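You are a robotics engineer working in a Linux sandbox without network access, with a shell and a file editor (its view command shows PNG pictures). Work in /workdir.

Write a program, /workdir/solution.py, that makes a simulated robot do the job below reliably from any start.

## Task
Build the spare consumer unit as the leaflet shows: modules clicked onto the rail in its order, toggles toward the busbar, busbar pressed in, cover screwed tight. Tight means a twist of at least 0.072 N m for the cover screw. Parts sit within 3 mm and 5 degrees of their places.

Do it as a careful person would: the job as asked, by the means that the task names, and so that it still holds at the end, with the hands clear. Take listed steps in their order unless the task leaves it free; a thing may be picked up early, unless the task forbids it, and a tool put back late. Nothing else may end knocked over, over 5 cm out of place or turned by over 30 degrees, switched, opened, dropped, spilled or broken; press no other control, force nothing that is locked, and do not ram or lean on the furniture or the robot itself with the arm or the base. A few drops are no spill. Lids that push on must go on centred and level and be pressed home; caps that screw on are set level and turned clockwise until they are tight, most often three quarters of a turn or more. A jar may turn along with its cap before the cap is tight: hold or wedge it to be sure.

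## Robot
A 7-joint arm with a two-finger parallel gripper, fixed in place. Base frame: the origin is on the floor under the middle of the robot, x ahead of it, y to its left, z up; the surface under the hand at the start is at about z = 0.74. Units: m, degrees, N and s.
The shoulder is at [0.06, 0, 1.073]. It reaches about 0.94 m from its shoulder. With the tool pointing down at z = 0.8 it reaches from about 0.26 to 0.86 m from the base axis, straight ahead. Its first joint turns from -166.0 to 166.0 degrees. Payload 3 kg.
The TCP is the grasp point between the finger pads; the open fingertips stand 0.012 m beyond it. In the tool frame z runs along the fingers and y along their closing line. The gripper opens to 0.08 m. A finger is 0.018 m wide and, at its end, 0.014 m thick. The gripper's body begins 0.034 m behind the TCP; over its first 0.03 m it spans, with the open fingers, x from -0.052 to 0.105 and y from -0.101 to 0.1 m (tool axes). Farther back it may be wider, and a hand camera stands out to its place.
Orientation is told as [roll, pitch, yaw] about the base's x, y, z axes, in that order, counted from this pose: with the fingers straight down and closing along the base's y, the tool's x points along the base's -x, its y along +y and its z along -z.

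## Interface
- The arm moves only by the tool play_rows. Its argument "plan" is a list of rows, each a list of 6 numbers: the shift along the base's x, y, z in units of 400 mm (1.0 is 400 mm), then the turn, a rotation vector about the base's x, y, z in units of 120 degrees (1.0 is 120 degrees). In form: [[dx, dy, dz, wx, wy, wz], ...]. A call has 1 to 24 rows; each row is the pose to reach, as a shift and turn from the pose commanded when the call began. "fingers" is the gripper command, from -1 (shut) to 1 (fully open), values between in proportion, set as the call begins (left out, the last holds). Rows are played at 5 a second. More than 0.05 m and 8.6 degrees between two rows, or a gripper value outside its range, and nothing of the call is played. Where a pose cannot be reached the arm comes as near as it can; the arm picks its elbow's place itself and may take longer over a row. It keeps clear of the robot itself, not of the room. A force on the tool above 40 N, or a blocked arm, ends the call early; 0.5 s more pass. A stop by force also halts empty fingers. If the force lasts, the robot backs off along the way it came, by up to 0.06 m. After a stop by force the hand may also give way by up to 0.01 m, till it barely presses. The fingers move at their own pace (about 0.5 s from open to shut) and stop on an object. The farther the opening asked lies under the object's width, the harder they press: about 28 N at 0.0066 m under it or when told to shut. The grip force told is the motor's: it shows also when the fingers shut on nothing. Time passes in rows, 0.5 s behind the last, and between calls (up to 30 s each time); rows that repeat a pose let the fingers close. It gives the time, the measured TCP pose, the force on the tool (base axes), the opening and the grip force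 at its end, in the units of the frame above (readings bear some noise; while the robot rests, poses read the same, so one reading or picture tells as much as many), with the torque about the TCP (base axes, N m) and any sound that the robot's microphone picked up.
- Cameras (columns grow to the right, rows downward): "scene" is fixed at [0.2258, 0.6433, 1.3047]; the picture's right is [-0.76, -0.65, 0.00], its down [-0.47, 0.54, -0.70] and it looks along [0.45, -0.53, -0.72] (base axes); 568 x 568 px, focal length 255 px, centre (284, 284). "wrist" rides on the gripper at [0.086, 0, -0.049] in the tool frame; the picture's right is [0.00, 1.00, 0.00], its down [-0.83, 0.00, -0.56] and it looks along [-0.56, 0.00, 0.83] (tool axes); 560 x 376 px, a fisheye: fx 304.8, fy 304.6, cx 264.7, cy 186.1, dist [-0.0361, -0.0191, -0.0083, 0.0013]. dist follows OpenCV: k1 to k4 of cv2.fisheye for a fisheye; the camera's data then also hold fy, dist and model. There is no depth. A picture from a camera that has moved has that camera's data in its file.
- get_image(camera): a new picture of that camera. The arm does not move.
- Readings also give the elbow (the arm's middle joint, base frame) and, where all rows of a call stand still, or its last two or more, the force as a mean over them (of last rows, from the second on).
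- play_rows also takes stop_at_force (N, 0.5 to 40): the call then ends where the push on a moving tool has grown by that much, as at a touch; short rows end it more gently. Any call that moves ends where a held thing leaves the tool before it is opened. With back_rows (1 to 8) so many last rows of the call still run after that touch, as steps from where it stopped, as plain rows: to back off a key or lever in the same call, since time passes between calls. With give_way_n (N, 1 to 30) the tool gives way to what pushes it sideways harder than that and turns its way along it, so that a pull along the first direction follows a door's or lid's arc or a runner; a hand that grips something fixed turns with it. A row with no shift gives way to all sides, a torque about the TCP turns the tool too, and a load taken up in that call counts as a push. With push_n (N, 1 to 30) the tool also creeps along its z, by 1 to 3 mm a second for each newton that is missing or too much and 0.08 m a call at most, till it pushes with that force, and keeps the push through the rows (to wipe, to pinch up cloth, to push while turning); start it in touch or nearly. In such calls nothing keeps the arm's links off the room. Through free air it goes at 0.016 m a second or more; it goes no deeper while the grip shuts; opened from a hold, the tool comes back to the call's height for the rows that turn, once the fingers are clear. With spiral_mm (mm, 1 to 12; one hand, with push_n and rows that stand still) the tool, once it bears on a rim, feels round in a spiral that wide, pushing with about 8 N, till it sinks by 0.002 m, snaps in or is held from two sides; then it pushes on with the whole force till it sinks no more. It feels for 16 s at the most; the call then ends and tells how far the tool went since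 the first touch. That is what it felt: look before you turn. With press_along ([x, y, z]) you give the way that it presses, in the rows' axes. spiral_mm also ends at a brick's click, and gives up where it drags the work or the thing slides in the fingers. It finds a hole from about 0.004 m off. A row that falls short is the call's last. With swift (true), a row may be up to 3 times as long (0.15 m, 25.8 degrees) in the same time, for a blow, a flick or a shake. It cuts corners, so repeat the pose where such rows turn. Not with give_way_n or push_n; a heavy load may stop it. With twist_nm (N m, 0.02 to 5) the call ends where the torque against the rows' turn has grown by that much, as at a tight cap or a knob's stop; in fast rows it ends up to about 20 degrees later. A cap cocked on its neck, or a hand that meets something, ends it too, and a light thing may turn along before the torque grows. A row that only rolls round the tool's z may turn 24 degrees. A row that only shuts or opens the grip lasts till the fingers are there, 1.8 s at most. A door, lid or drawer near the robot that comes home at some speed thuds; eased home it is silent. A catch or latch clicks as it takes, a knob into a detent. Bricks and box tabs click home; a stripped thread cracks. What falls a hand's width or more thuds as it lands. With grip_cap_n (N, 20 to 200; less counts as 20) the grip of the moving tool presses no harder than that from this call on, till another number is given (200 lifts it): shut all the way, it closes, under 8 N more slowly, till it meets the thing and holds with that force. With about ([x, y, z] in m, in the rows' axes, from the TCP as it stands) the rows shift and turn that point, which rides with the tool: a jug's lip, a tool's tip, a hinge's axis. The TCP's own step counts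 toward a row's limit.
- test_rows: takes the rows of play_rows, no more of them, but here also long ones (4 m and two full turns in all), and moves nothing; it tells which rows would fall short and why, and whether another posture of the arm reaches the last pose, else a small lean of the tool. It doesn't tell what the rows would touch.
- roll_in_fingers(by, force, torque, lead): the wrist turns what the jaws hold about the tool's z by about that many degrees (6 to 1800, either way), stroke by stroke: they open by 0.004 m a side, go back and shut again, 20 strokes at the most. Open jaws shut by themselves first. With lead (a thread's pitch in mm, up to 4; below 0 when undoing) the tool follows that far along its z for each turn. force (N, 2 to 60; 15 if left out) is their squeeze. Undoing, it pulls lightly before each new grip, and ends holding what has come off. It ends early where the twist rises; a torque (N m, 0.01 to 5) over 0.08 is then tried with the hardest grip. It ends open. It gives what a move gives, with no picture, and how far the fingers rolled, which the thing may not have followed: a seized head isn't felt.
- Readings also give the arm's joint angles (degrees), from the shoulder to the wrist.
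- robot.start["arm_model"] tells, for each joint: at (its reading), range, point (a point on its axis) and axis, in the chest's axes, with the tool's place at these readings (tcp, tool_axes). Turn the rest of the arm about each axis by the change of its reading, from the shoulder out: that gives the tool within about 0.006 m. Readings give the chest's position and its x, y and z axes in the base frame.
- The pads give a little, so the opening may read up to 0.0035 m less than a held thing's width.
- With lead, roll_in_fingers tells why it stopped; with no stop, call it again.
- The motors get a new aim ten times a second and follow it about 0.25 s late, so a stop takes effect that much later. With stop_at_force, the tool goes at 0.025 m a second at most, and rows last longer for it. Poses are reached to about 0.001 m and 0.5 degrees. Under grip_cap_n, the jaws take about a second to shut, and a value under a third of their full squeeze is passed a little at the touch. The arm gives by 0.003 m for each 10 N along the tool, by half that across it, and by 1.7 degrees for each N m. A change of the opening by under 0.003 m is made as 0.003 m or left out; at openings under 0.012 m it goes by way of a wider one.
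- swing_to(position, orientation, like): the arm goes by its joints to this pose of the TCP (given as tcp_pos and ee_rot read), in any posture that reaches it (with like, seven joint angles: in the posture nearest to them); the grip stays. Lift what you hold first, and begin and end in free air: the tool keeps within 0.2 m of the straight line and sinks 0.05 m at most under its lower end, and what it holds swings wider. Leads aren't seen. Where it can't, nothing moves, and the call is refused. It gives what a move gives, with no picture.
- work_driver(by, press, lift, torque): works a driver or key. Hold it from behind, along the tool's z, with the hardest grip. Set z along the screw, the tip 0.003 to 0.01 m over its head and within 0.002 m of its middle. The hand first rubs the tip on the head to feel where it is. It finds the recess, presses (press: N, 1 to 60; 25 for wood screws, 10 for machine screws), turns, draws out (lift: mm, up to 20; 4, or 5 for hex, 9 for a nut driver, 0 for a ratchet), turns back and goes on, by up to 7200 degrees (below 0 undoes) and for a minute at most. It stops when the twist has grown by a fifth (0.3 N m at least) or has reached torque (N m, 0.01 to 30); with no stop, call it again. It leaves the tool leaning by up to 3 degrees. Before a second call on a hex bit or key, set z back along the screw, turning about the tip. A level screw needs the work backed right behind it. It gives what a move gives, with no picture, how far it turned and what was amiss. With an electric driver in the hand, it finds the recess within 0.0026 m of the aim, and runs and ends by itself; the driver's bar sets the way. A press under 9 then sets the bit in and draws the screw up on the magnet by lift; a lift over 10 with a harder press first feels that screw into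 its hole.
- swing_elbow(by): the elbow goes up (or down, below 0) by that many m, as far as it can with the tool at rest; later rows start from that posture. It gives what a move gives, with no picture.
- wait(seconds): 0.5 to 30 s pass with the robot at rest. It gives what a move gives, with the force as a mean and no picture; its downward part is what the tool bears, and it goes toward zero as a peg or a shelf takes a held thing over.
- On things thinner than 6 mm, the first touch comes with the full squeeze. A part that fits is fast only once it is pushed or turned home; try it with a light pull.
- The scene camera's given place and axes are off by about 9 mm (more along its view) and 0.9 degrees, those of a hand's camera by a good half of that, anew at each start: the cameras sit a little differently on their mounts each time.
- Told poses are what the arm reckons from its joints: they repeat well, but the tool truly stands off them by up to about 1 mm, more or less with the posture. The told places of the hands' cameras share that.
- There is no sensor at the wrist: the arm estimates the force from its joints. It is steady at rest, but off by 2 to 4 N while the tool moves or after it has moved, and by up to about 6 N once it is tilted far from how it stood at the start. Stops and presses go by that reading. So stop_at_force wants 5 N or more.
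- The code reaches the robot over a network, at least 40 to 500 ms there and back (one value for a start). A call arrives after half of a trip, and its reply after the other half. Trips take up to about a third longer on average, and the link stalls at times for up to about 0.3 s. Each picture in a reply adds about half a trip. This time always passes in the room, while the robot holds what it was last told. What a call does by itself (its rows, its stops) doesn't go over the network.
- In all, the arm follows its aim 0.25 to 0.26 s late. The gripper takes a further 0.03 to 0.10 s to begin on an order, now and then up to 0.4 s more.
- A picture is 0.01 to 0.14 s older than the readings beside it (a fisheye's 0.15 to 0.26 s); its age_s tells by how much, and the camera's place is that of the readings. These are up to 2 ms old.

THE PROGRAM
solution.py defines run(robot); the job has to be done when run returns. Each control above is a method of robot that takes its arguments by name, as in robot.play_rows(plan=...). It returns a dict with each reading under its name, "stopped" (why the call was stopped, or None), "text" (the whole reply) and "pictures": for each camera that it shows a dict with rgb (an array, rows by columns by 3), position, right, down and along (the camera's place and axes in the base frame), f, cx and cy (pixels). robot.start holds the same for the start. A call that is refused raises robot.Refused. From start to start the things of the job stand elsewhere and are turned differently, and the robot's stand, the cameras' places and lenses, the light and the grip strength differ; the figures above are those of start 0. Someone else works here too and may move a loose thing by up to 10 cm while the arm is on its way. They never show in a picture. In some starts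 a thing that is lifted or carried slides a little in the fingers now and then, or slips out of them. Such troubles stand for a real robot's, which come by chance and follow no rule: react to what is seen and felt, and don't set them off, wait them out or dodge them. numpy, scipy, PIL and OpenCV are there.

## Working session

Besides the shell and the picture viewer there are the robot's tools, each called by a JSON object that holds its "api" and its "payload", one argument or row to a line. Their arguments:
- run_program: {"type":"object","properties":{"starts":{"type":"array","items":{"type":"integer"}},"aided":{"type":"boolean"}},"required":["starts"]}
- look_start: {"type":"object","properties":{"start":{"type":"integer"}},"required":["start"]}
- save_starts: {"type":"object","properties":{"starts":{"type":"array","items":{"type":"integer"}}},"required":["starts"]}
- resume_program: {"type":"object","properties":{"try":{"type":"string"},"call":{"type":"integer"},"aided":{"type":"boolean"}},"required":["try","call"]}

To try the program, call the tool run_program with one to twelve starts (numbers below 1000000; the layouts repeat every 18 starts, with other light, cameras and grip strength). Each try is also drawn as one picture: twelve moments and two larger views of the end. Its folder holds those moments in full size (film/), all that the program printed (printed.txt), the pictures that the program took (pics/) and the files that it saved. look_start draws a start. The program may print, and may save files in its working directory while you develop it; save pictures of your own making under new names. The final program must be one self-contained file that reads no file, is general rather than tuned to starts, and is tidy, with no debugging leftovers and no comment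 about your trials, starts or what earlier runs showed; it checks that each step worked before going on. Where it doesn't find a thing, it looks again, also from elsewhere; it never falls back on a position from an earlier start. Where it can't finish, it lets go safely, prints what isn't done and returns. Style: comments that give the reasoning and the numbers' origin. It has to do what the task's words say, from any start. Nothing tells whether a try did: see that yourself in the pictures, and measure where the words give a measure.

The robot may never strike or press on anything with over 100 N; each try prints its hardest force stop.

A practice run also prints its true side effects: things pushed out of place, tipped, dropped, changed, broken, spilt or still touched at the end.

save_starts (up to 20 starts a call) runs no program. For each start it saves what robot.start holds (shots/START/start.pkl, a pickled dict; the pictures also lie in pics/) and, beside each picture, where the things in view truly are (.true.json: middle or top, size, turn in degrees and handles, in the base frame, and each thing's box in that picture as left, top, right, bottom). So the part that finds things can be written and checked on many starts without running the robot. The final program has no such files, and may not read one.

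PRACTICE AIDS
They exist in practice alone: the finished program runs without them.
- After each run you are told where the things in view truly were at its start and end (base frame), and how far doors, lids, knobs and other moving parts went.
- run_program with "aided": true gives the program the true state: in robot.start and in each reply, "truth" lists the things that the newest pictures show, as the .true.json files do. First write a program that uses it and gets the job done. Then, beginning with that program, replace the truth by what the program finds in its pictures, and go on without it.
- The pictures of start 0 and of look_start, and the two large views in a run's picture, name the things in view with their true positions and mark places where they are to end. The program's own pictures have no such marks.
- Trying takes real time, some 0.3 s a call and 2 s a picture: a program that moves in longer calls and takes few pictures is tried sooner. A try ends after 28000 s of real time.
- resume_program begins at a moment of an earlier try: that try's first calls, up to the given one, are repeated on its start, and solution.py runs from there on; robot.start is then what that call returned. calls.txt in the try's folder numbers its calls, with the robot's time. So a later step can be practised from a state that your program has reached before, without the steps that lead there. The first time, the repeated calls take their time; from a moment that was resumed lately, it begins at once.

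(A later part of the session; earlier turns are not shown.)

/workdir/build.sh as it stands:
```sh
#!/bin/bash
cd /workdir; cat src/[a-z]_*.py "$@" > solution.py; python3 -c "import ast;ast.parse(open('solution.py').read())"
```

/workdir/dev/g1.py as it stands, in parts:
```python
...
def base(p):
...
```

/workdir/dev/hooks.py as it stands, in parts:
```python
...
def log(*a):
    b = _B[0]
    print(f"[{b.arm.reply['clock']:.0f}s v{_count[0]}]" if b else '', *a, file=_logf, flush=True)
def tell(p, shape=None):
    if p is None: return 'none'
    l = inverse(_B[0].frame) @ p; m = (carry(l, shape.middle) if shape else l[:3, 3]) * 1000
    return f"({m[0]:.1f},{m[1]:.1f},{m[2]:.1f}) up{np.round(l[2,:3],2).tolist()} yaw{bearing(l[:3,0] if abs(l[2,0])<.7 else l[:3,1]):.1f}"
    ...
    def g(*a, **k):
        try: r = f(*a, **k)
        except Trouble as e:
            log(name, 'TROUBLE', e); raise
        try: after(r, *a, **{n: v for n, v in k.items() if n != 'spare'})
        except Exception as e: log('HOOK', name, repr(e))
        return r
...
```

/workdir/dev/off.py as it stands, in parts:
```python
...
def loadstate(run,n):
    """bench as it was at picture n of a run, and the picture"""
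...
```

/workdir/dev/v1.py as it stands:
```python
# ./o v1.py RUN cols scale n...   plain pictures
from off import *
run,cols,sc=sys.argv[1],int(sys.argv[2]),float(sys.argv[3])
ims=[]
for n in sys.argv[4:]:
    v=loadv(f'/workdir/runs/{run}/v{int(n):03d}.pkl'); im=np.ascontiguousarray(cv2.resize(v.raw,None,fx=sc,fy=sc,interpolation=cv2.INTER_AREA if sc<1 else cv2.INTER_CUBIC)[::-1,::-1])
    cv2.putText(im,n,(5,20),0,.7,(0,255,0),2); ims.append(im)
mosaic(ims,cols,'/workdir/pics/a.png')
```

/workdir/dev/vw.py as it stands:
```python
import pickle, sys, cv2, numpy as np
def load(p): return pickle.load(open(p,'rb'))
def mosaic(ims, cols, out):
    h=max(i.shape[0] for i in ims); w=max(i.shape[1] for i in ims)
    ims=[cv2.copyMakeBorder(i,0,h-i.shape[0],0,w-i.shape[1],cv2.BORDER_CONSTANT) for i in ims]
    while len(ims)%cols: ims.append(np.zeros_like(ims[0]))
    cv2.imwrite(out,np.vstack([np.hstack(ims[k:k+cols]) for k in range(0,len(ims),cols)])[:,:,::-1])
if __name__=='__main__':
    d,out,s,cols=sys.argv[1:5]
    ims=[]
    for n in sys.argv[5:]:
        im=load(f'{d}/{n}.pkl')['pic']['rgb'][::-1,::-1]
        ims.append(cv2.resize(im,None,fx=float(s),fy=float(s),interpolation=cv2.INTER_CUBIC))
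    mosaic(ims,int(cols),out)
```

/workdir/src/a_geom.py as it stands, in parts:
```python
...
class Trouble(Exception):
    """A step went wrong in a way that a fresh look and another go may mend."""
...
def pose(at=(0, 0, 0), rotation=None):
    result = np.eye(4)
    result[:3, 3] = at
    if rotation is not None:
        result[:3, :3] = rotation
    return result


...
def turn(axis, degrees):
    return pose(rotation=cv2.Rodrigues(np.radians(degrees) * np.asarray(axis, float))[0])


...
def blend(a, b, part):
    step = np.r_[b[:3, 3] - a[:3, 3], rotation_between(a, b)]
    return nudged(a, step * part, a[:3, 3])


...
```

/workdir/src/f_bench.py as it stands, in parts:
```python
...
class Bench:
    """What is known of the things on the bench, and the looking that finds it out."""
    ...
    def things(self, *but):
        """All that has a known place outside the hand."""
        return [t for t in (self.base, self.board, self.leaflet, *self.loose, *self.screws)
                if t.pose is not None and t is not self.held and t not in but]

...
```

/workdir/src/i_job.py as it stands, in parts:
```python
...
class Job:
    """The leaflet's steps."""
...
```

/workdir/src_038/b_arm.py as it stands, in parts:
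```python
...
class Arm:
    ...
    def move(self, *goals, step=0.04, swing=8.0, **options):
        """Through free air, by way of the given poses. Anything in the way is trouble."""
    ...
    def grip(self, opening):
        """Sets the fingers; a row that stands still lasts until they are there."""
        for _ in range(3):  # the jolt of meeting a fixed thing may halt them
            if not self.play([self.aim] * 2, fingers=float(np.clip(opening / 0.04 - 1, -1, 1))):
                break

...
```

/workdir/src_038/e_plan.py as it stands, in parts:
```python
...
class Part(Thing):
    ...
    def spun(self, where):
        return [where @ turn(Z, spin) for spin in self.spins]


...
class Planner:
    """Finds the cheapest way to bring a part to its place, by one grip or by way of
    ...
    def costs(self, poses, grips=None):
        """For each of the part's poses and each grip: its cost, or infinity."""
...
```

```bash
cd /workdir; cat > dev/t14.py <<'E'


import os
_k = int(os.getcwd().split('start')[-1]); _rng = np.random.default_rng(_k)
_travel = Bench.travel
_J = []
def _slipping(b, goal, spare=0.0):
    j = _J[0]
    if b.held is not None and j.hand.move.final and b.held in _J[1] and np.linalg.norm((goal[:3, 3] - b.at())[:2]) < 0.15:
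        _J[1].remove(b.held)
        away = np.linalg.norm((goal - b.arm.aim)[:2, 3]); back = _rng.uniform(0.0, 0.09)
        at = blend(goal, b.arm.aim, min(0.5, back / away)); at[2, 3] = goal[2, 3]
        _travel(b, at @ turn(Y, _rng.uniform(-15, 15)))
        log('FAKE SLIP', b.held.name, tell(j.hand.held_pose, b.held.shape))
        b.arm.grip(min(0.08, b.arm.opening + 0.02))
        raise Trouble('fake slip')
    return _travel(b, goal, spare)
Bench.travel = _slipping
_init = Job.__init__
def _jinit(j, hand):
    _init(j, hand); b = j.bench
    drops = [b.modules[i] for i in _rng.permutation(9)[:3]] + [[b.busbar], [b.cover], [b.busbar, b.cover]][_k % 3]
    _J[:] = [j, drops]
Job.__init__ = _jinit
E
./build.sh dev/hooks.py dev/t14.py
```

```text
(no output)
```

{"api": "run_program", "payload": {
  "starts": [0,1,2,6,7,13],
  "aided": true
}}

```text
start 0: the program ran to its end; ended at 1062 s after 507 calls; force stops 0; side effects: none; picture: runs/039_start0/film.png
truly, at the start (base frame, m): front cover middle [0.608, -0.038, 0.778], turned -90.0 degrees; main switch middle [0.613, 0.51, 0.79], turned -90.0 degrees; safety switch middle [0.639, 0.589, 0.77], turned 49.0 degrees; forty amp breaker middle [0.483, 0.545, 0.79], turned -90.0 degrees; thirty-two amp breaker middle [0.613, 0.44, 0.79], turned -90.0 degrees; sixteen amp breaker middle [0.483, 0.635, 0.79], turned -90.0 degrees; sixteen amp breaker middle [0.483, 0.445, 0.79], turned -90.0 degrees; six amp breaker middle [0.483, 0.495, 0.79], turned -90.0 degrees; six amp breaker middle [0.613, 0.64, 0.79], turned -90.0 degrees; blank module middle [0.483, 0.59, 0.786], turned -90.0 degrees; busbar middle [0.449, 0.183, 0.756], turned -6.0 degrees; cover screw middle [0.495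, 0.212, 0.756], turned -102.0 degrees; cover screw middle [0.446, -0.074, 0.756], turned 173.0 degrees; cross screwdriver middle [0.483, -0.045, 0.767], turned -90.0 degrees; consumer unit board middle [0.548, 0.25, 0.754], turned -90.0 degrees; consumer unit base middle [0.598, 0.25, 0.787], turned -90.0 degrees
truly, at the end (base frame, m): front cover middle [0.608, -0.038, 0.778], turned -90.0 degrees; main switch middle [0.598, 0.169, 0.797], turned -90.0 degrees; safety switch middle [0.598, 0.205, 0.797], turned -90.0 degrees; forty amp breaker middle [0.598, 0.232, 0.796], turned -90.0 degrees; thirty-two amp breaker middle [0.598, 0.25, 0.797], turned -90.0 degrees; sixteen amp breaker middle [0.569, 0.313, 0.771], turned 0.0 degrees; sixteen amp breaker middle [0.598, 0.268, 0.797], turned -90.0 degrees; six amp breaker middle [0.483, 0.495, 0.79], turned -90.0 degrees; six amp breaker middle [0.45, 0.35, 0.79], turned -31.0 degrees; blank module middle [0.483, 0.59, 0.786], turned -90.0 degrees; busbar middle [0.449, 0.183, 0.756], turned -6.0 degrees; cover screw middle [0.494, 0.212, 0.755], turned -156.0 degrees; cover screw middle [0.446, -0.075, 0.755], turned -134.0 degrees; consumer unit base middle [0.598, 0.25, 0.787], turned -90.0 degrees; consumer unit board middle [0.548, 0.25, 0.754], turned -90.0 degrees; consumer unit leaflet middle [0.834, 0.226, 0.873], turned -90.0 degrees
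clock 1029 cpu 456 heard {'snap': 6, 'pop': 1}
Gave up: there is no way to take the blue breaker.
Not done: blue breaker not mounted, yellow breaker not mounted, yellow breaker not mounted, blank module not mounted, busbar not mounted, cover not mounted, cover screw not mounted, cover screw not mounted.

start 1: the program ran to its end; ended at 1989 s after 1294 calls; force stops 0; side effects: none; picture: runs/039_start1/film.png
truly, at the start (base frame, m): front cover middle [0.563, 0.368, 0.778], turned -45.0 degrees; main switch middle [0.179, 0.759, 0.79], turned -45.0 degrees; safety switch middle [0.13, 0.808, 0.79], turned -45.0 degrees; forty amp breaker middle [0.062, 0.692, 0.79], turned -45.0 degrees; thirty-two amp breaker middle [0.229, 0.709, 0.79], turned -45.0 degrees; sixteen amp breaker middle [-0.001, 0.755, 0.79], turned -45.0 degrees; sixteen amp breaker middle [0.133, 0.621, 0.79], turned -45.0 degrees; six amp breaker middle [0.098, 0.656, 0.79], turned -45.0 degrees; six amp breaker middle [0.087, 0.851, 0.79], turned -45.0 degrees; blank module middle [0.239, 0.807, 0.761], turned 48.0 degrees; busbar middle [0.315, 0.393, 0.756], turned 17.0 degrees; cover screw middle [0.17, 0.557, 0.756], turned -129.0 degrees; consumer unit board middle [0.317, 0.529, 0.754], turned -45.0 degrees; consumer unit base middle [0.352, 0.564, 0.787], turned -45.0 degrees; cross screwdriver middle [0.479, 0.274, 0.767], turned -45.0 degrees
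truly, at the end (base frame, m): front cover middle [0.353, 0.563, 0.814], turned -45.0 degrees; main switch middle [0.41, 0.506, 0.796], turned -46.0 degrees; safety switch middle [0.385, 0.531, 0.796], turned -46.0 degrees; forty amp breaker middle [0.366, 0.551, 0.797], turned -46.0 degrees; thirty-two amp breaker middle [0.353, 0.563, 0.797], turned -45.0 degrees; sixteen amp breaker middle [0.34, 0.576, 0.796], turned -45.0 degrees; sixteen amp breaker middle [0.327, 0.589, 0.797], turned -45.0 degrees; six amp breaker middle [0.315, 0.602, 0.797], turned -45.0 degrees; six amp breaker middle [0.302, 0.614, 0.797], turned -45.0 degrees; blank module middle [0.289, 0.627, 0.793], turned -45.0 degrees; cover screw middle [0.433, 0.484, 0.819], turned -75.0 degrees; cross screwdriver middle [0.483, 0.275, 0.767], turned -45.0 degrees; consumer unit board middle [0.317, 0.529, 0.754], turned -45.0 degrees; consumer unit base middle [0.353, 0.563, 0.787], turned -45.0 degrees
truly, parts that move: bench leaf turns from 0 (shut) to 90 (open) degrees: -0 at the start, -0 to -0 on the way, -0 at the end
clock 1988 cpu 187 heard {'snap': 17, 'pop': 7}
The unit is built and both screws are tight.

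start 2: the program ran to its end; ended at 2378 s after 1417 calls; force stops 0; side effects: none; picture: runs/039_start2/film.png
truly, at the start (base frame, m): front cover middle [0.563, 0.297, 0.778], turned -45.0 degrees; main switch middle [0.179, 0.688, 0.79], turned -45.0 degrees; safety switch middle [0.129, 0.738, 0.79], turned -45.0 degrees; forty amp breaker middle [0.062, 0.621, 0.79], turned -45.0 degrees; thirty-two amp breaker middle [0.228, 0.639, 0.79], turned -45.0 degrees; sixteen amp breaker middle [-0.001, 0.684, 0.79], turned -45.0 degrees; sixteen amp breaker middle [0.133, 0.55, 0.79], turned -45.0 degrees; six amp breaker middle [0.098, 0.585, 0.79], turned -45.0 degrees; six amp breaker middle [0.087, 0.78, 0.79], turned -45.0 degrees; blank module middle [0.03, 0.653, 0.786], turned -45.0 degrees; busbar middle [0.013, 0.546, 0.753], turned -45.0 degrees; consumer unit board middle [0.317, 0.458, 0.754], turned -45.0 degrees
truly, at the end (base frame, m): front cover middle [0.352, 0.495, 0.814], turned -45.0 degrees; main switch middle [0.409, 0.438, 0.797], turned -45.0 degrees; safety switch middle [0.384, 0.463, 0.797], turned -45.0 degrees; forty amp breaker middle [0.365, 0.482, 0.797], turned -45.0 degrees; thirty-two amp breaker middle [0.352, 0.495, 0.797], turned -45.0 degrees; sixteen amp breaker middle [0.327, 0.52, 0.797], turned -45.0 degrees; sixteen amp breaker middle [0.339, 0.508, 0.796], turned -45.0 degrees; six amp breaker middle [0.314, 0.533, 0.797], turned -45.0 degrees; six amp breaker middle [0.301, 0.546, 0.797], turned -45.0 degrees; blank module middle [0.288, 0.558, 0.793], turned -45.0 degrees; cover screw middle [0.432, 0.415, 0.819], turned -179.0 degrees; cross screwdriver middle [0.482, 0.205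, 0.767], turned -46.0 degrees; consumer unit board middle [0.317, 0.459, 0.754], turned -45.0 degrees; consumer unit base middle [0.352, 0.495, 0.787], turned -45.0 degrees; consumer unit leaflet middle [0.528, 0.643, 0.873], turned -47.0 degrees
truly, parts that move: bench leaf turns from 0 (shut) to 90 (open) degrees: -0 at the start, -0 to -0 on the way, -0 at the end
clock 2377 cpu 248 heard {'snap': 13, 'pop': 3}
The unit is built and both screws are tight.

start 6: the program ran to its end; ended at 2260 s after 1548 calls; force stops 0; side effects: none; picture: runs/039_start6/film.png
truly, at the start (base frame, m): front cover middle [0.374, -0.561, 0.778], turned -54.0 degrees; main switch middle [0.759, -0.108, 0.79], turned -135.0 degrees; safety switch middle [0.808, -0.058, 0.79], turned -135.0 degrees; forty amp breaker middle [0.692, 0.009, 0.79], turned -135.0 degrees; thirty-two amp breaker middle [0.709, -0.157, 0.79], turned -135.0 degrees; sixteen amp breaker middle [0.755, 0.072, 0.79], turned -135.0 degrees; sixteen amp breaker middle [0.621, -0.062, 0.79], turned -135.0 degrees; six amp breaker middle [0.656, -0.027, 0.79], turned -135.0 degrees; six amp breaker middle [0.851, -0.016, 0.79], turned -135.0 degrees; blank module middle [0.723, 0.041, 0.786], turned -135.0 degrees; busbar middle [0.543, -0.138, 0.756], turned 66.0 degrees; cover screw middle [0.501, -0.493, 0.749], turned -29.0 degrees
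truly, at the end (base frame, m): front cover middle [0.566, -0.283, 0.814], turned -135.0 degrees; main switch middle [0.509, -0.339, 0.797], turned -135.0 degrees; safety switch middle [0.534, -0.314, 0.797], turned -135.0 degrees; forty amp breaker middle [0.553, -0.295, 0.797], turned -135.0 degrees; thirty-two amp breaker middle [0.566, -0.282, 0.797], turned -135.0 degrees; sixteen amp breaker middle [0.591, -0.257, 0.797], turned -135.0 degrees; sixteen amp breaker middle [0.579, -0.269, 0.797], turned -135.0 degrees; six amp breaker middle [0.604, -0.244, 0.797], turned -135.0 degrees; six amp breaker middle [0.617, -0.231, 0.797], turned -135.0 degrees; blank module middle [0.63, -0.218, 0.793], turned -135.0 degrees; cover screw middle [0.486, -0.362, 0.819], turned -168.0 degrees; cross screwdriver middle [0.276, -0.411, 0.767], turned -136.0 degrees; consumer unit board middle [0.53, -0.246, 0.754], turned -135.0 degrees; consumer unit base middle [0.566, -0.282, 0.787], turned -135.0 degrees
truly, parts that move: bench leaf turns from 0 (shut) to 90 (open) degrees: -0 at the start, -0 to -0 on the way, -0 at the end
clock 2260 cpu 173 heard {'snap': 10, 'pop': 0}
The unit is built and both screws are tight.

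start 7: the program ran to its end; ended at 8377 s after 4794 calls; force stops 10, the hardest at 40 N; side effects: none; picture: runs/039_start7/film.png
truly, at the start (base frame, m): front cover middle [0.563, 0.368, 0.778], turned -45.0 degrees; main switch middle [0.179, 0.759, 0.79], turned -45.0 degrees; safety switch middle [0.13, 0.808, 0.79], turned -45.0 degrees; forty amp breaker middle [0.062, 0.692, 0.79], turned -45.0 degrees; thirty-two amp breaker middle [0.229, 0.709, 0.79], turned -45.0 degrees; sixteen amp breaker middle [-0.001, 0.755, 0.79], turned -45.0 degrees; sixteen amp breaker middle [0.133, 0.621, 0.79], turned -45.0 degrees; six amp breaker middle [0.098, 0.656, 0.79], turned -45.0 degrees; six amp breaker middle [0.087, 0.851, 0.79], turned -45.0 degrees; blank module middle [0.031, 0.723, 0.786], turned -45.0 degrees; busbar middle [0.322, 0.354, 0.756], turned 25.0 degrees; cover screw middle [0.301, 0.458, 0.756], turned -79.0 degrees; cover screw middle [0.456, 0.193, 0.756], turned -122.0 degrees; cross screwdriver middle [0.479, 0.274, 0.767], turned -45.0 degrees; consumer unit board middle [0.317, 0.529, 0.754], turned -45.0 degrees; consumer unit base middle [0.352, 0.564, 0.787], turned -45.0 degrees
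truly, at the end (base frame, m): front cover middle [0.353, 0.566, 0.814], turned -45.0 degrees; main switch middle [0.41, 0.508, 0.797], turned -45.0 degrees; safety switch middle [0.385, 0.533, 0.797], turned -46.0 degrees; forty amp breaker middle [0.366, 0.553, 0.797], turned -45.0 degrees; thirty-two amp breaker middle [0.353, 0.565, 0.797], turned -45.0 degrees; sixteen amp breaker middle [0.327, 0.591, 0.796], turned -46.0 degrees; sixteen amp breaker middle [0.34, 0.578, 0.797], turned -45.0 degrees; six amp breaker middle [0.315, 0.603, 0.797], turned -46.0 degrees; six amp breaker middle [0.302, 0.616, 0.797], turned -46.0 degrees; blank module middle [0.289, 0.629, 0.792], turned -45.0 degrees; cover screw middle [0.508, 0.181, 0.755], turned 111.0 degrees; cover screw middle [0.456, 0.195, 0.755], turned -175.0 degrees; cross screwdriver middle [0.48, 0.275, 0.767], turned -45.0 degrees; consumer unit board middle [0.318, 0.53, 0.754], turned -45.0 degrees; consumer unit base middle [0.353, 0.565, 0.787], turned -45.0 degrees
truly, parts that move: bench leaf turns from 0 (shut) to 90 (open) degrees: -0 at the start, -0 to -0 on the way, -0 at the end
clock 8373 cpu 829 heard {'snap': 13, 'pop': 3}
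Gave up: the cover screw can't be brought into a good grip.
Not done: cover screw not mounted, cover screw not mounted.

start 13: the program ran to its end; ended at 1924 s after 1239 calls; force stops 0; side effects: none; picture: runs/039_start13/film.png
truly, at the start (base frame, m): front cover middle [0.634, 0.368, 0.778], turned -45.0 degrees; main switch middle [0.25, 0.759, 0.79], turned -45.0 degrees; safety switch middle [0.2, 0.808, 0.79], turned -45.0 degrees; forty amp breaker middle [0.133, 0.692, 0.79], turned -45.0 degrees; thirty-two amp breaker middle [0.299, 0.709, 0.79], turned -45.0 degrees; sixteen amp breaker middle [0.069, 0.755, 0.79], turned -45.0 degrees; sixteen amp breaker middle [0.204, 0.621, 0.79], turned -45.0 degrees; six amp breaker middle [0.168, 0.656, 0.79], turned -45.0 degrees; six amp breaker middle [0.158, 0.851, 0.79], turned -45.0 degrees; blank module middle [0.101, 0.723, 0.786], turned -45.0 degrees; busbar middle [0.317, 0.458, 0.768], turned -45.0 degrees
truly, at the end (base frame, m): front cover middle [0.423, 0.564, 0.814], turned -45.0 degrees; main switch middle [0.48, 0.507, 0.797], turned -45.0 degrees; safety switch middle [0.455, 0.532, 0.797], turned -45.0 degrees; forty amp breaker middle [0.436, 0.552, 0.797], turned -45.0 degrees; thirty-two amp breaker middle [0.423, 0.564, 0.797], turned -45.0 degrees; sixteen amp breaker middle [0.397, 0.59, 0.796], turned -45.0 degrees; sixteen amp breaker middle [0.411, 0.577, 0.797], turned -45.0 degrees; six amp breaker middle [0.385, 0.603, 0.797], turned -46.0 degrees; six amp breaker middle [0.372, 0.615, 0.797], turned -45.0 degrees; blank module middle [0.36, 0.628, 0.793], turned -46.0 degrees; cover screw middle [0.503, 0.484, 0.819], turned -59.0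 degrees; cross screwdriver middle [0.554, 0.274, 0.767], turned -46.0 degrees; consumer unit board middle [0.388, 0.529, 0.754], turned -45.0 degrees; consumer unit base middle [0.423, 0.564, 0.787], turned -45.0 degrees; consumer unit leaflet middle [0.629, 0.681, 0.873], turned -42.0 degrees
truly, parts that move: bench leaf turns from 0 (shut) to 90 (open) degrees: -0 at the start, -0 to -0 on the way, -0 at the end
clock 1924 cpu 182 heard {'snap': 11, 'pop': 1}
The unit is built and both screws are tight.
```

```bash
cd /workdir; for k in 0 1 2 6 7 13; do echo == $k; W=130 ./lg 039_start$k 0 9000 "sighting|  measure|feel|align|inspect|lowered|tip|roll|land|screw [0-9]|touch|press|peck|take True|test|posture" | grep -E "FAKE|tumbled|TROUBLE|pop" | grep -v "fake slip" | awk '{k=$3 $4 $5 $6; if (k!=last) print; last=k}' | head -24; done
```

```text
== 0
[454s v47] FAKE SLIP green breaker (-19.0,33.1,124.9) up[-0.0, -0.11, 0.99] yaw-0.1
[480s v52] tumbled green breaker 0.75 (-18.4,7.9,36.3) up[0.11, 0.84, 0.54] yaw0.7
[664s v64]     ! heard: snap, pop F [-2.1 -3.8 17.4] w 0.0449 q 
[691s v67] move TROUBLE stopped in row 6: the held thing left the tool; the commanded pose is now the measured one
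[691s v67] travel TROUBLE stopped in row 6: the held thing left the tool; the commanded pose is now the measured one
[691s v67] mount_module TROUBLE stopped in row 6: the held thing left the tool; the commanded pose is now the measured one
[796s v79] FAKE SLIP blue breaker (-23.3,113.5,124.0) up[-0.0, 0.25, 0.97] yaw-0.0
[822s v84] tumbled blue breaker 0.74 (-20.7,69.9,24.2) up[0.25, 0.95, -0.2] yaw-10.5
[849s v85] next_move TROUBLE there is no way to take the blue breaker
[849s v85] mount_module TROUBLE there is no way to take the blue breaker
[904s v87] take TROUBLE the fingers missed the blue breaker
[904s v87] mount_module TROUBLE the fingers missed the blue breaker
[932s v93] tumbled blue breaker 0.81 (-28.6,63.5,18.1) up[0.13, 0.99, -0.07] yaw-22.8
[958s v94] next_move TROUBLE there is no way to take the blue breaker
[958s v94] mount_module TROUBLE there is no way to take the blue breaker
[993s v95] next_move TROUBLE there is no way to take the blue breaker
[993s v95] mount_module TROUBLE there is no way to take the blue breaker
[1029s v96] next_move TROUBLE there is no way to take the blue breaker
[1029s v96] mount_module TROUBLE there is no way to take the blue breaker
== 1
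[150s v26] FAKE SLIP main switch (1.6,-43.4,125.2) up[0.0, -0.18, 0.98] yaw0.1
[174s v31] tumbled main switch 0.67 (0.2,-46.5,43.8) up[0.01, 0.0, 1.0] yaw1.0
[260s v38] FAKE SLIP safety switch (0.7,-5.2,124.6) up[-0.0, -0.03, 1.0] yaw-0.1
[284s v43] tumbled safety switch 0.65 (-0.4,-5.6,44.3) up[0.01, 0.0, 1.0] yaw0.2
[382s v51]     ! heard: pop F [-2.5  2.4 -2.5] w 0.045 q [40.8, 36.8, 22.7, 107.0, -26.3, 42.3, -54.5]
[651s v74] FAKE SLIP yellow breaker (-0.3,74.9,125.5) up[0.0, -0.14, 0.99] yaw0.3
[674s v79] tumbled yellow breaker 0.58 (0.0,80.4,44.1) up[0.01, 0.01, 1.0] yaw-1.9
[722s v83]     ! heard: pop, pop F [-0.9  0.1 -2. ] w 0.045 q [70.6, 37.6, -2.5, 101.2, 5.3, 41.3, -70.7]
[723s v83]     ! heard: pop F [-1.  -1.4 -2.2] w 0.045 q [70.4, 37.2, -2.2, 102.3, 5.4, 40.3, -71.3]
[727s v83]     ! heard: snap, pop F [ 0.6 -2.1 -0.4] w 0.045 q 
[879s v93]     ! heard: pop F [ 0.9 -1.5 -0.9] w 0.0446 q [73.7, 38.7, -4.1, 99.4, 4.3, 41.9, -67.6]
[1029s v106] FAKE SLIP cover (1.4,-46.9,119.9) up[-0.0, 0.09, 1.0] yaw0.0
[1052s v111] tumbled cover 0.7 (0.0,-49.7,75.1) up[-0.0, 0.19, 0.98] yaw0.3
== 2
[342s v44] FAKE SLIP green breaker (-1.5,-7.8,124.0) up[0.01, 0.12, 0.99] yaw0.3
[367s v49] tumbled green breaker 0.77 (3.8,35.6,19.8) up[0.0, -1.0, 0.0] yaw-3.0
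[697s v79]     ! heard: snap, pop F [ 0.4 -3.3 17. ] w 0.0446 q 
[724s v82] FAKE SLIP yellow breaker (-30.2,107.3,125.1) up[-0.0, -0.03, 1.0] yaw0.0
[749s v87] tumbled yellow breaker 0.69 (-18.8,72.5,42.8) up[0.12, 0.62, 0.78] yaw-7.3
[874s v98] FAKE SLIP yellow breaker (0.5,89.4,124.3) up[-0.0, 0.03, 1.0] yaw-0.2
[899s v103] tumbled yellow breaker 0.57 (0.3,89.3,43.8) yaw-0.2
[1198s v135] FAKE SLIP busbar (-62.0,63.8,96.6) up[-0.05, -0.0, 1.0] yaw-0.1
[1221s v140] tumbled busbar 0.67 (-63.3,65.3,47.3) up[0.14, 0.48, 0.86] yaw-4.0
[1496s v167]     ! heard: pop F [1.1 0.9 2.1] w 0.0115 q [33.3, 26.7, 24.4, 110.5, -30.4, 51.6, -59.0]
[1496s v167] FAKE SLIP cover (2.8,-63.0,120.9) up[-0.0, -0.23, 0.97] yaw0.1
[1521s v172] tumbled cover 0.7 (0.7,-68.6,72.1) up[0.0, -0.21, 0.98] yaw179.7
[1573s v175]     ! heard: pop F [-0.32  0.89 -0.86] w 0.0115 q [17.8, 32.4, 32.2, 115.7, -7.0, 36.4, -83.5]
== 6
[255s v38] FAKE SLIP green breaker (-9.5,11.1,124.9) up[0.01, -0.09, 1.0] yaw0.0
[278s v43] tumbled green breaker 0.59 (-18.7,4.6,46.3) up[0.13, 0.0, 0.99] yaw-0.2
[364s v50] move TROUBLE stopped in row 4: the held thing left the tool; the commanded pose is now the measured one
[364s v50] travel TROUBLE stopped in row 4: the held thing left the tool; the commanded pose is now the measured one
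[364s v50] mount_module TROUBLE stopped in row 4: the held thing left the tool; the commanded pose is now the measured one
[537s v70] FAKE SLIP yellow breaker (-40.3,127.4,124.3) up[-0.01, 0.26, 0.97] yaw0.1
[560s v75] tumbled yellow breaker 0.72 (-45.6,151.2,34.5) up[-0.0, 0.62, 0.79] yaw-17.8
[851s v103] FAKE SLIP busbar (-89.7,82.6,94.3) up[-0.36, -0.0, 0.93] yaw0.1
[901s v110] move TROUBLE stopped in row 3: the held thing left the tool; the commanded pose is now the measured one
[901s v110] travel TROUBLE stopped in row 3: the held thing left the tool; the commanded pose is now the measured one
[901s v110] mount_busbar TROUBLE stopped in row 3: the held thing left the tool; the commanded pose is now the measured one
== 7
[216s v31] FAKE SLIP main switch (0.2,-80.6,124.7) up[0.0, -0.17, 0.99] yaw-0.0
[241s v36] tumbled main switch 0.71 (5.2,-23.6,29.0) up[0.0, -1.0, 0.0] yaw-8.0
[606s v64]     ! heard: pop F [-1.  -1.5  0.4] w 0.0448 q [55.0, 38.3, 11.7, 103.5, -11.8, 39.8, -60.9]
[655s v68]     ! heard: snap, pop F [-0.3 -2.3 17.3] w 0.0448 q 
[724s v75] FAKE SLIP yellow breaker (-8.7,147.6,124.2) up[0.0, 0.01, 1.0] yaw-39.5
[885s v91] FAKE SLIP blank module (-11.1,121.4,120.3) up[-0.01, 0.11, 0.99] yaw-0.4
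[1046s v108]     ! heard: pop F [-0.7 -0.1  1.9] w 0.0445 q [63.3, 40.6, 7.5, 98.7, -6.5, 40.9, -61.1]
[1193s v121] FAKE SLIP cover (1.5,-22.0,119.0) up[-0.0, 0.03, 1.0] yaw-0.0
[1219s v126] tumbled cover 0.72 (0.8,-24.3,75.3) up[-0.0, 0.15, 0.99] yaw-0.2
[2471s v231] insert TROUBLE the screw can't be brought into a good grip
[2471s v231] set_screw TROUBLE the screw can't be brought into a good grip
[3637s v331] insert TROUBLE the screw can't be brought into a good grip
[3637s v331] set_screw TROUBLE the screw can't be brought into a good grip
[4804s v431] insert TROUBLE the screw can't be brought into a good grip
[4804s v431] set_screw TROUBLE the screw can't be brought into a good grip
[6043s v531] insert TROUBLE the screw can't be brought into a good grip
[6043s v531] set_screw TROUBLE the screw can't be brought into a good grip
[7218s v631] insert TROUBLE the screw can't be brought into a good grip
[7218s v631] set_screw TROUBLE the screw can't be brought into a good grip
[8373s v731] insert TROUBLE the screw can't be brought into a good grip
[8373s v731] set_screw TROUBLE the screw can't be brought into a good grip
== 13
[203s v30] FAKE SLIP safety switch (3.1,49.8,124.7) up[-0.0, 0.11, 0.99] yaw-0.1
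[226s v35] tumbled safety switch 0.61 (-0.2,57.0,44.0) up[0.01, -0.0, 1.0] yaw-1.0
[453s v54] FAKE SLIP blue breaker (-23.3,112.6,124.1) up[0.0, 0.22, 0.98] yaw0.4
[606s v71]     ! heard: pop F [-1.9 -1.4  2.7] w 0.0448 q [36.3, 46.2, 27.7, 94.9, -27.9, 45.6, -58.1]
[632s v74] FAKE SLIP yellow breaker (-20.1,87.4,124.5) up[0.01, -0.16, 0.99] yaw-0.0
[655s v79] tumbled yellow breaker 0.62 (-15.5,66.5,46.3) up[0.13, 0.39, 0.91] yaw-4.1
[968s v103] FAKE SLIP cover (1.0,-36.5,119.2) up[-0.0, -0.01, 1.0] yaw-0.1
[992s v108] tumbled cover 0.73 (0.5,-39.4,75.9) up[-0.0, 0.18, 0.98] yaw-0.3
```

```bash
cd /workdir; W=200 ./lg 039_start2 1440 1640 | cut -c1-190; echo; W=220 ./lg 039_start7 1280 1520 "sighting|  measure" | head -40
```

```text
[1441s v162]   lowered (-150.3,99.2,3.7) yaw147.8 (-146.6,105.5,14.3) y58 p0
[1444s v162] take True w 0.0079
[1451s v163] inspect [ 0.  0. -0.] [0. 0. 0.]
[1458s v163]   feel True (-147.9,265.3,5.1) yaw-59.9 F [-0.1  0.3  1.1]
[1469s v164]   align (0.2,0.5,0.0) yaw-0.0
[1473s v165] move cover (10.5,-287.6,25.7) yaw0.0 (56.5,-287.6,52.5) y90 p-0 -> (0.2,0.5,61.0) yaw-0.0 (46.2,0.5,87.8) y90 p-0 w11 cost 0.0 FINAL
[1485s v166]   feel False (56.5,-287.1,52.5) y90 p0 F [-0.2  0.7  1.6]
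[1488s v166]   lowered (10.4,-287.5,25.7) yaw-0.0 (56.1,-287.7,52.5) y90 p-0
[1492s v167] take True w 0.0115
[1496s v167]     ! heard: pop F [1.1 0.9 2.1] w 0.0115 q [33.3, 26.7, 24.4, 110.5, -30.4, 51.6, -59.0]
[1496s v167] FAKE SLIP cover (2.8,-63.0,120.9) up[-0.0, -0.23, 0.97] yaw0.1
[1497s v167]     ! heard: snap F [0.43 1.23 0.92] w 0.0317 q 
[1497s v167] mount_cover TROUBLE fake slip
[1521s v172] find cover 0.0 none
[1521s v172] tumbled cover 0.7 (0.7,-68.6,72.1) up[0.0, -0.21, 0.98] yaw179.7
[1521s v172] freed
[1554s v173]   align (0.3,0.4,0.0) yaw-0.0
[1558s v174] move cover (0.3,-68.6,72.1) up[-0.0, 0.21, 0.98] yaw-0.3 (46.4,-74.5,98.1) y90 p-12 -> (0.3,0.4,61.0) yaw-0.0 (46.3,0.4,87.8) y90 p-0 w11 cost 0.1 FINAL
[1568s v175]   feel False (46.9,-74.6,98.6) y90 p-12 F [-0.9  0.1  2.2]
[1572s v175]   lowered (0.5,-68.6,72.1) up[-0.0, 0.21, 0.98] yaw-0.3 (45.8,-75.0,98.6) y90 p-12
[1573s v175]     ! heard: pop F [-0.32  0.89 -0.86] w 0.0115 q [17.8, 32.4, 32.2, 115.7, -7.0, 36.4, -83.5]
[1575s v176]     ! heard: snap F [ 0.3  0.6 -3.4] w 0.0115 q 
[1575s v176] take True w 0.0115
[1578s v177] inspect [0. 0. 0.] [0. 0. 0.]
[1582s v177]   feel False (-0.4,0.4,45.7) yaw-0.1 F [ 0.2  0.6 -1.8]
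[1591s v177]   feel True (0.7,0.7,35.5) yaw-0.1 F [0.3 0.3 0.5]
[1596s v177]   press False (1.0,0.8,35.5) up[-0.0, 0.01, 1.0] yaw-0.1 F [0.4 0.2 0. ]
[1599s v177] DONE mount_cover catches 10
[1607s v179]   screw 1 0.9 (-164.8,-300.8,3.7) yaw10.5
[1612s v180]   screw 2 0.9 (-165.0,-300.9,3.7) yaw8.6
[1612s v180] move screw (-165.0,-300.9,3.7) yaw8.6 (-163.5,-311.3,15.9) y-81 p50 -> (0.3,113.4,76.0) yaw-45.0 (7.6,120.8,88.2) y-135 p-31 w8 cost 2.8 FINAL
[1620s v181]   screw 3 0.89 (-165.0,-301.2,3.7) yaw9.6
[1625s v181]   feel False (-162.9,-311.3,21.2) y-80 p50 F [ 1.  -1.3  2.2]
[1629s v181]   feel True (-163.6,-313.0,14.2) y-80 p50 F [-0.5 -1.   0.7]
[1632s v181]   lowered (-164.7,-301.5,3.1) yaw9.6 (-162.7,-311.8,15.3) y-80 p50
[1635s v181] take True w 0.0079

[1287s v131]   feel True (1.1,0.9,35.8) yaw-0.0 F [-0.9  0.5  2.5]
[1294s v131]   press False (0.7,1.1,35.7) up[-0.0, 0.01, 1.0] yaw-0.1 F [-1.1  0.1  2.2]
[1297s v131] DONE mount_cover catches 10
[1306s v133]   screw 1 0.89 (-160.9,-299.1,3.7) yaw151.6
[1311s v134]   screw 2 0.89 (-161.0,-299.3,3.7) yaw152.0
[1311s v134] move screw (-161.0,-299.3,3.7) yaw152.0 (-159.5,-296.7,12.8) y60 p-0 -> (10.0,-360.0,5.7) yaw-118.0 (7.4,-358.5,14.8) y150 p-0 w19 cost 4.1 
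[1319s v135]   screw 3 0.88 (-161.1,-299.2,3.7) yaw152.6
[1323s v135]   feel False (-159.5,-297.0,18.1) y60 p0 F [-1.1 -0.6  1. ]
[1328s v135]   feel True (-160.2,-296.0,11.9) y60 p-0 F [-1.2 -0.1  0.7]
[1332s v135]   lowered (-161.0,-299.3,3.3) yaw152.0 (-160.3,-296.3,13.0) y60 p0
[1335s v135] take True w 0.0078
[1340s v136] inspect [0. 0. 0.] [0. 0. 0.]
[1348s v136]   feel True (2.6,-356.2,4.6) yaw-118.0 F [-1.7 -0.7  1.5]
[1362s v138]   screw 1 0.91 (10.1,-360.0,3.7) yaw-117.5
[1367s v139]   screw 2 0.91 (10.1,-360.0,3.7) yaw-118.7
[1367s v139] move screw (10.1,-360.0,3.7) yaw-118.7 (4.9,-357.0,12.8) y150 p0 -> (-160.0,-380.0,5.7) yaw91.3 (-154.0,-380.0,14.8) y0 p-0 w19 cost 4.1 
[1378s v140]   screw 3 0.87 (10.0,-360.1,3.7) yaw-118.3
[1382s v140]   feel False (5.0,-357.9,17.6) y150 p0 F [-1.   0.7  1.6]
[1384s v140]   feel False (5.4,-357.1,11.8) y150 p0 F [-1.7 -1.6  6.3]
[1388s v140]   lowered (10.1,-360.0,3.7) yaw-118.7 (4.3,-356.6,11.7) y150 p-0
[1391s v140] take True w 0.0079
[1399s v141] inspect [ 0. -0. -0.] [0. 0. 0.]
[1406s v141]   feel True (-150.9,-379.6,5.1) up[0.01, 0.99, 0.16] yaw91.2 F [-1.2 -0.4  1.5]
[1415s v143]   screw 1 0.89 (-159.9,-380.0,3.7) yaw89.6
[1420s v144]   screw 2 0.88 (-160.2,-379.9,3.7) yaw90.0
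[1420s v144] move screw (-160.2,-379.9,3.7) yaw90.0 (-157.2,-379.9,12.8) y0 p0 -> (-100.0,-540.0,-6.3) yaw-150.0 (-101.5,-537.4,2.8) y120 p0 w19 cost 4.0 
[1430s v145]   screw 3 0.87 (-160.1,-379.8,3.7) yaw89.8
[1435s v145]   feel False (-157.3,-380.2,17.3) y-0 p0 F [-1.6  0.8  1.1]
[1439s v145]   feel True (-157.0,-379.4,11.8) y-0 p0 F [-1.3 -0.1  1.3]
[1443s v145]   lowered (-160.2,-379.9,3.2) yaw90.0 (-156.9,-379.8,12.2) y0 p-0
[1446s v145] take True w 0.0081
[1452s v146] inspect [ 0. -0. -0.] [0. 0. 0.]
[1459s v146]   feel True (-104.6,-532.1,-7.7) up[-0.0, 0.99, 0.15] yaw-150.1 F [-0.4  0.5  1.6]
[1473s v148]   screw 1 0.9 (-99.9,-540.8,-8.3) yaw-150.8
[1478s v149]   screw 2 0.91 (-99.9,-540.9,-8.3) yaw-150.9
[1478s v149] move screw (-99.9,-540.9,-8.3) yaw-150.9 (-102.9,-535.7,0.8) y120 p-0 -> (-160.0,-380.0,5.7) yaw29.1 (-157.0,-385.2,14.8) y-60 p0 w19 cost 4.0 
[1489s v150]   screw 3 0.89 (-100.0,-540.8,-8.3) yaw-150.5
[1494s v150]   feel False (-102.7,-536.3,5.7) y120 p0 F [-1.3 -0.3  0.8]
[1498s v150]   feel True (-102.6,-535.9,-0.3) y120 p0 F [-0.2  0.5  2.1]
[1502s v150]   lowered (-99.9,-540.9,-8.9) yaw-150.9 (-102.2,-535.5,0.6) y120 p-0
```

```bash
cd /workdir; W=230 ./lg 039_start0 790 960 "sighting|  measure|  find"; ./o v1.py 039_start0 3 0.9 84 85 86 87 93 94
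```

```text
[791s v79] take True w 0.0449
[796s v79] FAKE SLIP blue breaker (-23.3,113.5,124.0) up[-0.0, 0.25, 0.97] yaw-0.0
[797s v79] mount_module TROUBLE fake slip
[822s v84] find blue breaker 0.0 none
[822s v84] tumbled blue breaker 0.74 (-20.7,69.9,24.2) up[0.25, 0.95, -0.2] yaw-10.5
[822s v84] freed
[849s v85] next_move TROUBLE there is no way to take the blue breaker
[849s v85] mount_module TROUBLE there is no way to take the blue breaker
[882s v85] freed
[884s v86] move blue breaker (-20.9,69.8,24.2) up[0.25, 0.95, -0.2] yaw-10.7 (13.7,78.5,49.6) y-15 p-0 -> (10.0,240.0,21.6) up[0.23, 0.97, 0.04] yaw37.8 (25.6,275.5,42.0) y30 p-0 w50 cost 9.8 
[901s v87]   feel False (13.8,78.5,49.4) y-15 p0 F [-1.  -2.7  3.8]
[902s v87]   lowered (-20.9,69.8,24.2) up[0.25, 0.95, -0.2] yaw-10.7 (13.9,78.5,49.6) y-15 p0
[904s v87] take TROUBLE the fingers missed the blue breaker
[904s v87] mount_module TROUBLE the fingers missed the blue breaker
[908s v87] freed
[911s v88] gone ['blue breaker']
[932s v93] find blue breaker 0.0 none
[932s v93] tumbled blue breaker 0.81 (-28.6,63.5,18.1) up[0.13, 0.99, -0.07] yaw-22.8
[958s v94] next_move TROUBLE there is no way to take the blue breaker
[958s v94] mount_module TROUBLE there is no way to take the blue breaker
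```

View /workdir/pics/a.png

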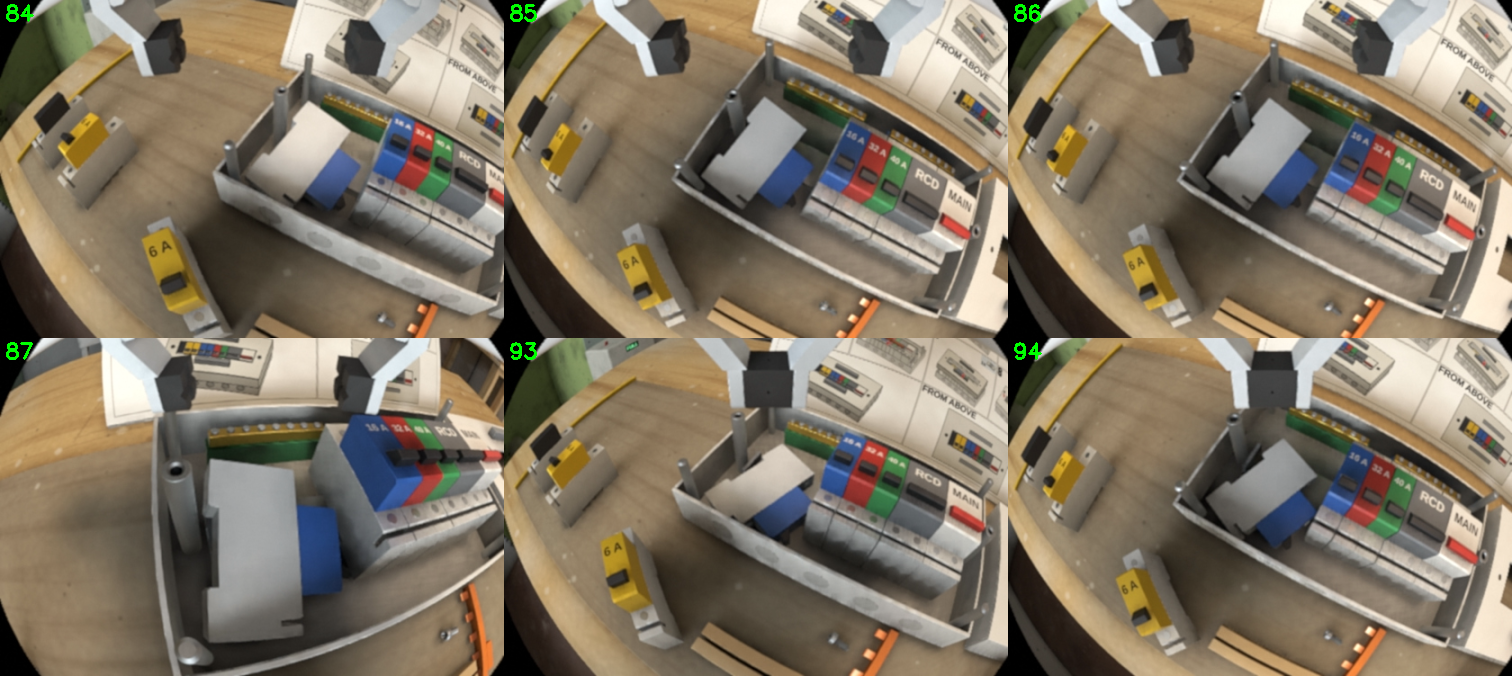

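```bash
cd /workdir; cat > dev/r7.py <<'E'
from off import *
for run,n in (('039_start7',139),('039_start1',125)):
    b,v=loadstate(run,n); s=b.screws[0]
    for t in b.things(): print(t.name, tell(t,b.frame))
    p=Planner(b.arm.joints,s,b.things(s),b.frame)
    goals=s.spun(b.base.pose@s.place); c=p.costs(goals); c[:,[not g.mounts for g in s.grips]]=np.inf
    print(np.round(c.min(0),1)); print(np.round(c.min(1),1))
    print(np.round(p.costs(s.spun(s.pose)).min(0),1))
E
./o r7.py; grep -m3 -n "move cover screw" runs/039_start1/log.txt
```

```text
base (1.0,0.9,34.4) up[0.0, -0.0, 1.0] yaw-0
board (-50.0,-0.0,1.8) up[-0.0, -0.0, 1.0] yaw0
leaflet (222.5,-42.9,120.9) up[-0.5, 0.0, 0.87] yaw-4
cover (1.0,0.9,61.0) up[0.0, -0.0, 1.0] yaw-0
screwdriver (-114.7,-295.2,11.8) up[0.0, 1.0, 0.05] yaw-180
green breaker (1.0,-17.1,44.1) up[0.0, -0.0, 1.0] yaw-0
red breaker (1.0,0.9,44.1) up[0.0, -0.0, 1.0] yaw-0
blue breaker (1.1,18.9,44.1) up[0.0, -0.0, 1.0] yaw-0
blue breaker (1.2,36.9,44.1) up[0.0, -0.0, 1.0] yaw-0
yellow breaker (1.2,54.9,44.1) up[0.0, -0.0, 1.0] yaw-0
yellow breaker (1.3,72.9,44.1) up[0.0, -0.0, 1.0] yaw-0
main switch (0.7,-80.1,44.1) up[0.0, -0.0, 1.0] yaw-0
safety switch (0.9,-44.1,44.1) up[0.0, -0.0, 1.0] yaw-0
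blank module (1.4,90.9,40.5) up[0.0, -0.0, 1.0] yaw-0
busbar (-34.4,10.0,54.7) up[0.0, -0.0, 1.0] yaw-0
cover screw (10.5,-360.4,3.2) up[-0.0, 0.99, 0.16] yaw-118
cover screw (-189.1,-335.3,3.7) up[-0.0, 0.99, 0.16] yaw103
[0.  0.  0.4 0.4 0.4 0.4 8.3 0.4 9.1 1.2 9.1 1.2 inf inf inf inf inf inf
 inf inf inf inf inf inf inf inf inf inf inf inf inf inf inf inf inf inf
 inf inf inf inf inf inf inf inf]
[0. 0. 0. 0. 0. 0. 0. 0. 0. 0. 0. 0. 0. 0. 0. 0. 0. 0. 0. 0. 0. 0. 0. 0.]
[inf inf inf inf inf inf 9.9 inf inf inf inf inf 9.  inf inf inf inf inf
 0.8 1.8 0.5 0.5 0.5 0.5 0.5 0.5 0.7 0.7 inf inf inf inf inf inf inf inf
 inf inf inf inf inf inf inf inf]
base (0.3,-0.9,34.5) up[-0.0, -0.0, 1.0] yaw0
board (-50.0,0.0,1.9) up[0.0, 0.0, 1.0] yaw-0
leaflet (223.5,-27.3,120.9) up[-0.5, 0.0, 0.87] yaw2
cover (0.3,-0.9,61.0) up[-0.0, -0.0, 1.0] yaw0
screwdriver (-116.3,-295.6,11.8) up[0.0, 1.0, 0.05] yaw179
green breaker (0.3,-18.9,44.2) up[-0.0, -0.0, 1.0] yaw0
red breaker (0.3,-0.9,44.2) up[-0.0, -0.0, 1.0] yaw0
blue breaker (0.3,17.1,44.2) up[-0.0, -0.0, 1.0] yaw0
blue breaker (0.2,35.1,44.2) up[-0.0, -0.0, 1.0] yaw0
yellow breaker (0.2,53.1,44.2) up[-0.0, -0.0, 1.0] yaw0
yellow breaker (0.2,71.1,44.2) up[-0.0, -0.0, 1.0] yaw0
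main switch (0.4,-81.9,44.2) up[-0.0, -0.0, 1.0] yaw0
safety switch (0.3,-45.9,44.2) up[-0.0, -0.0, 1.0] yaw0
blank module (0.2,89.1,40.5) up[-0.0, -0.0, 1.0] yaw0
busbar (-35.2,8.1,54.7) up[-0.0, -0.0, 1.0] yaw0
cover screw (-142.2,360.2,3.7) up[-0.0, 0.99, 0.16] yaw-92
cover screw (-159.4,-280.1,3.7) up[0.0, 0.99, 0.16] yaw114
[0.  0.  0.4 0.4 0.4 0.4 2.4 0.4 4.  1.2 9.1 1.2 inf inf inf inf inf inf
 inf inf inf inf inf inf inf inf inf inf inf inf inf inf inf inf inf inf
 inf inf inf inf inf inf inf inf]
[0. 0. 0. 0. 0. 0. 0. 0. 0. 0. 0. 0. 0. 0. 0. 0. 0. 0. 0. 0. 0. 0. 0. 0.]
[ inf  inf  inf  inf  inf  inf  1.   inf  inf  inf  inf  inf  1.1 10.
  inf  inf  inf  inf  0.7  0.7  0.5  0.5  0.5  0.5  0.5  0.5  0.7  0.7
  inf  inf  inf  inf  inf  inf  inf  inf  inf  inf  inf  inf  inf  inf
  inf  inf]
297:[1141s v119] move cover screw (-134.1,124.8,3.7) up[0.0, 0.99, 0.16] yaw100.7 (-125.9,126.4,16.3) y-169 p25 -> (-140.0,360.0,3.7) up[-0.0, 0.99, 0.16] yaw-90.0 (-148.4,360.0,16.3) y0 p25 w8 cost 8.4 
307:[1191s v124] move cover screw (-142.2,360.2,3.7) up[-0.0, 0.99, 0.16] yaw-92.1 (-152.6,360.6,15.9) y178 p50 -> (0.2,112.1,76.0) up[-0.0, -0.0, 1.0] yaw-44.9 (7.5,119.4,88.2) y-135 p-31 w8 cost 3.4 FINAL
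332:[1286s v133] move cover screw (-159.7,-279.4,3.7) up[0.0, 0.99, 0.16] yaw116.5 (-153.6,-276.3,14.6) y26 p0 -> (-50.0,-370.0,3.7) up[-0.0, 0.99, 0.16] yaw180.0 (-50.0,-363.1,14.6) y90 p-0 w8 cost 7.7 
```

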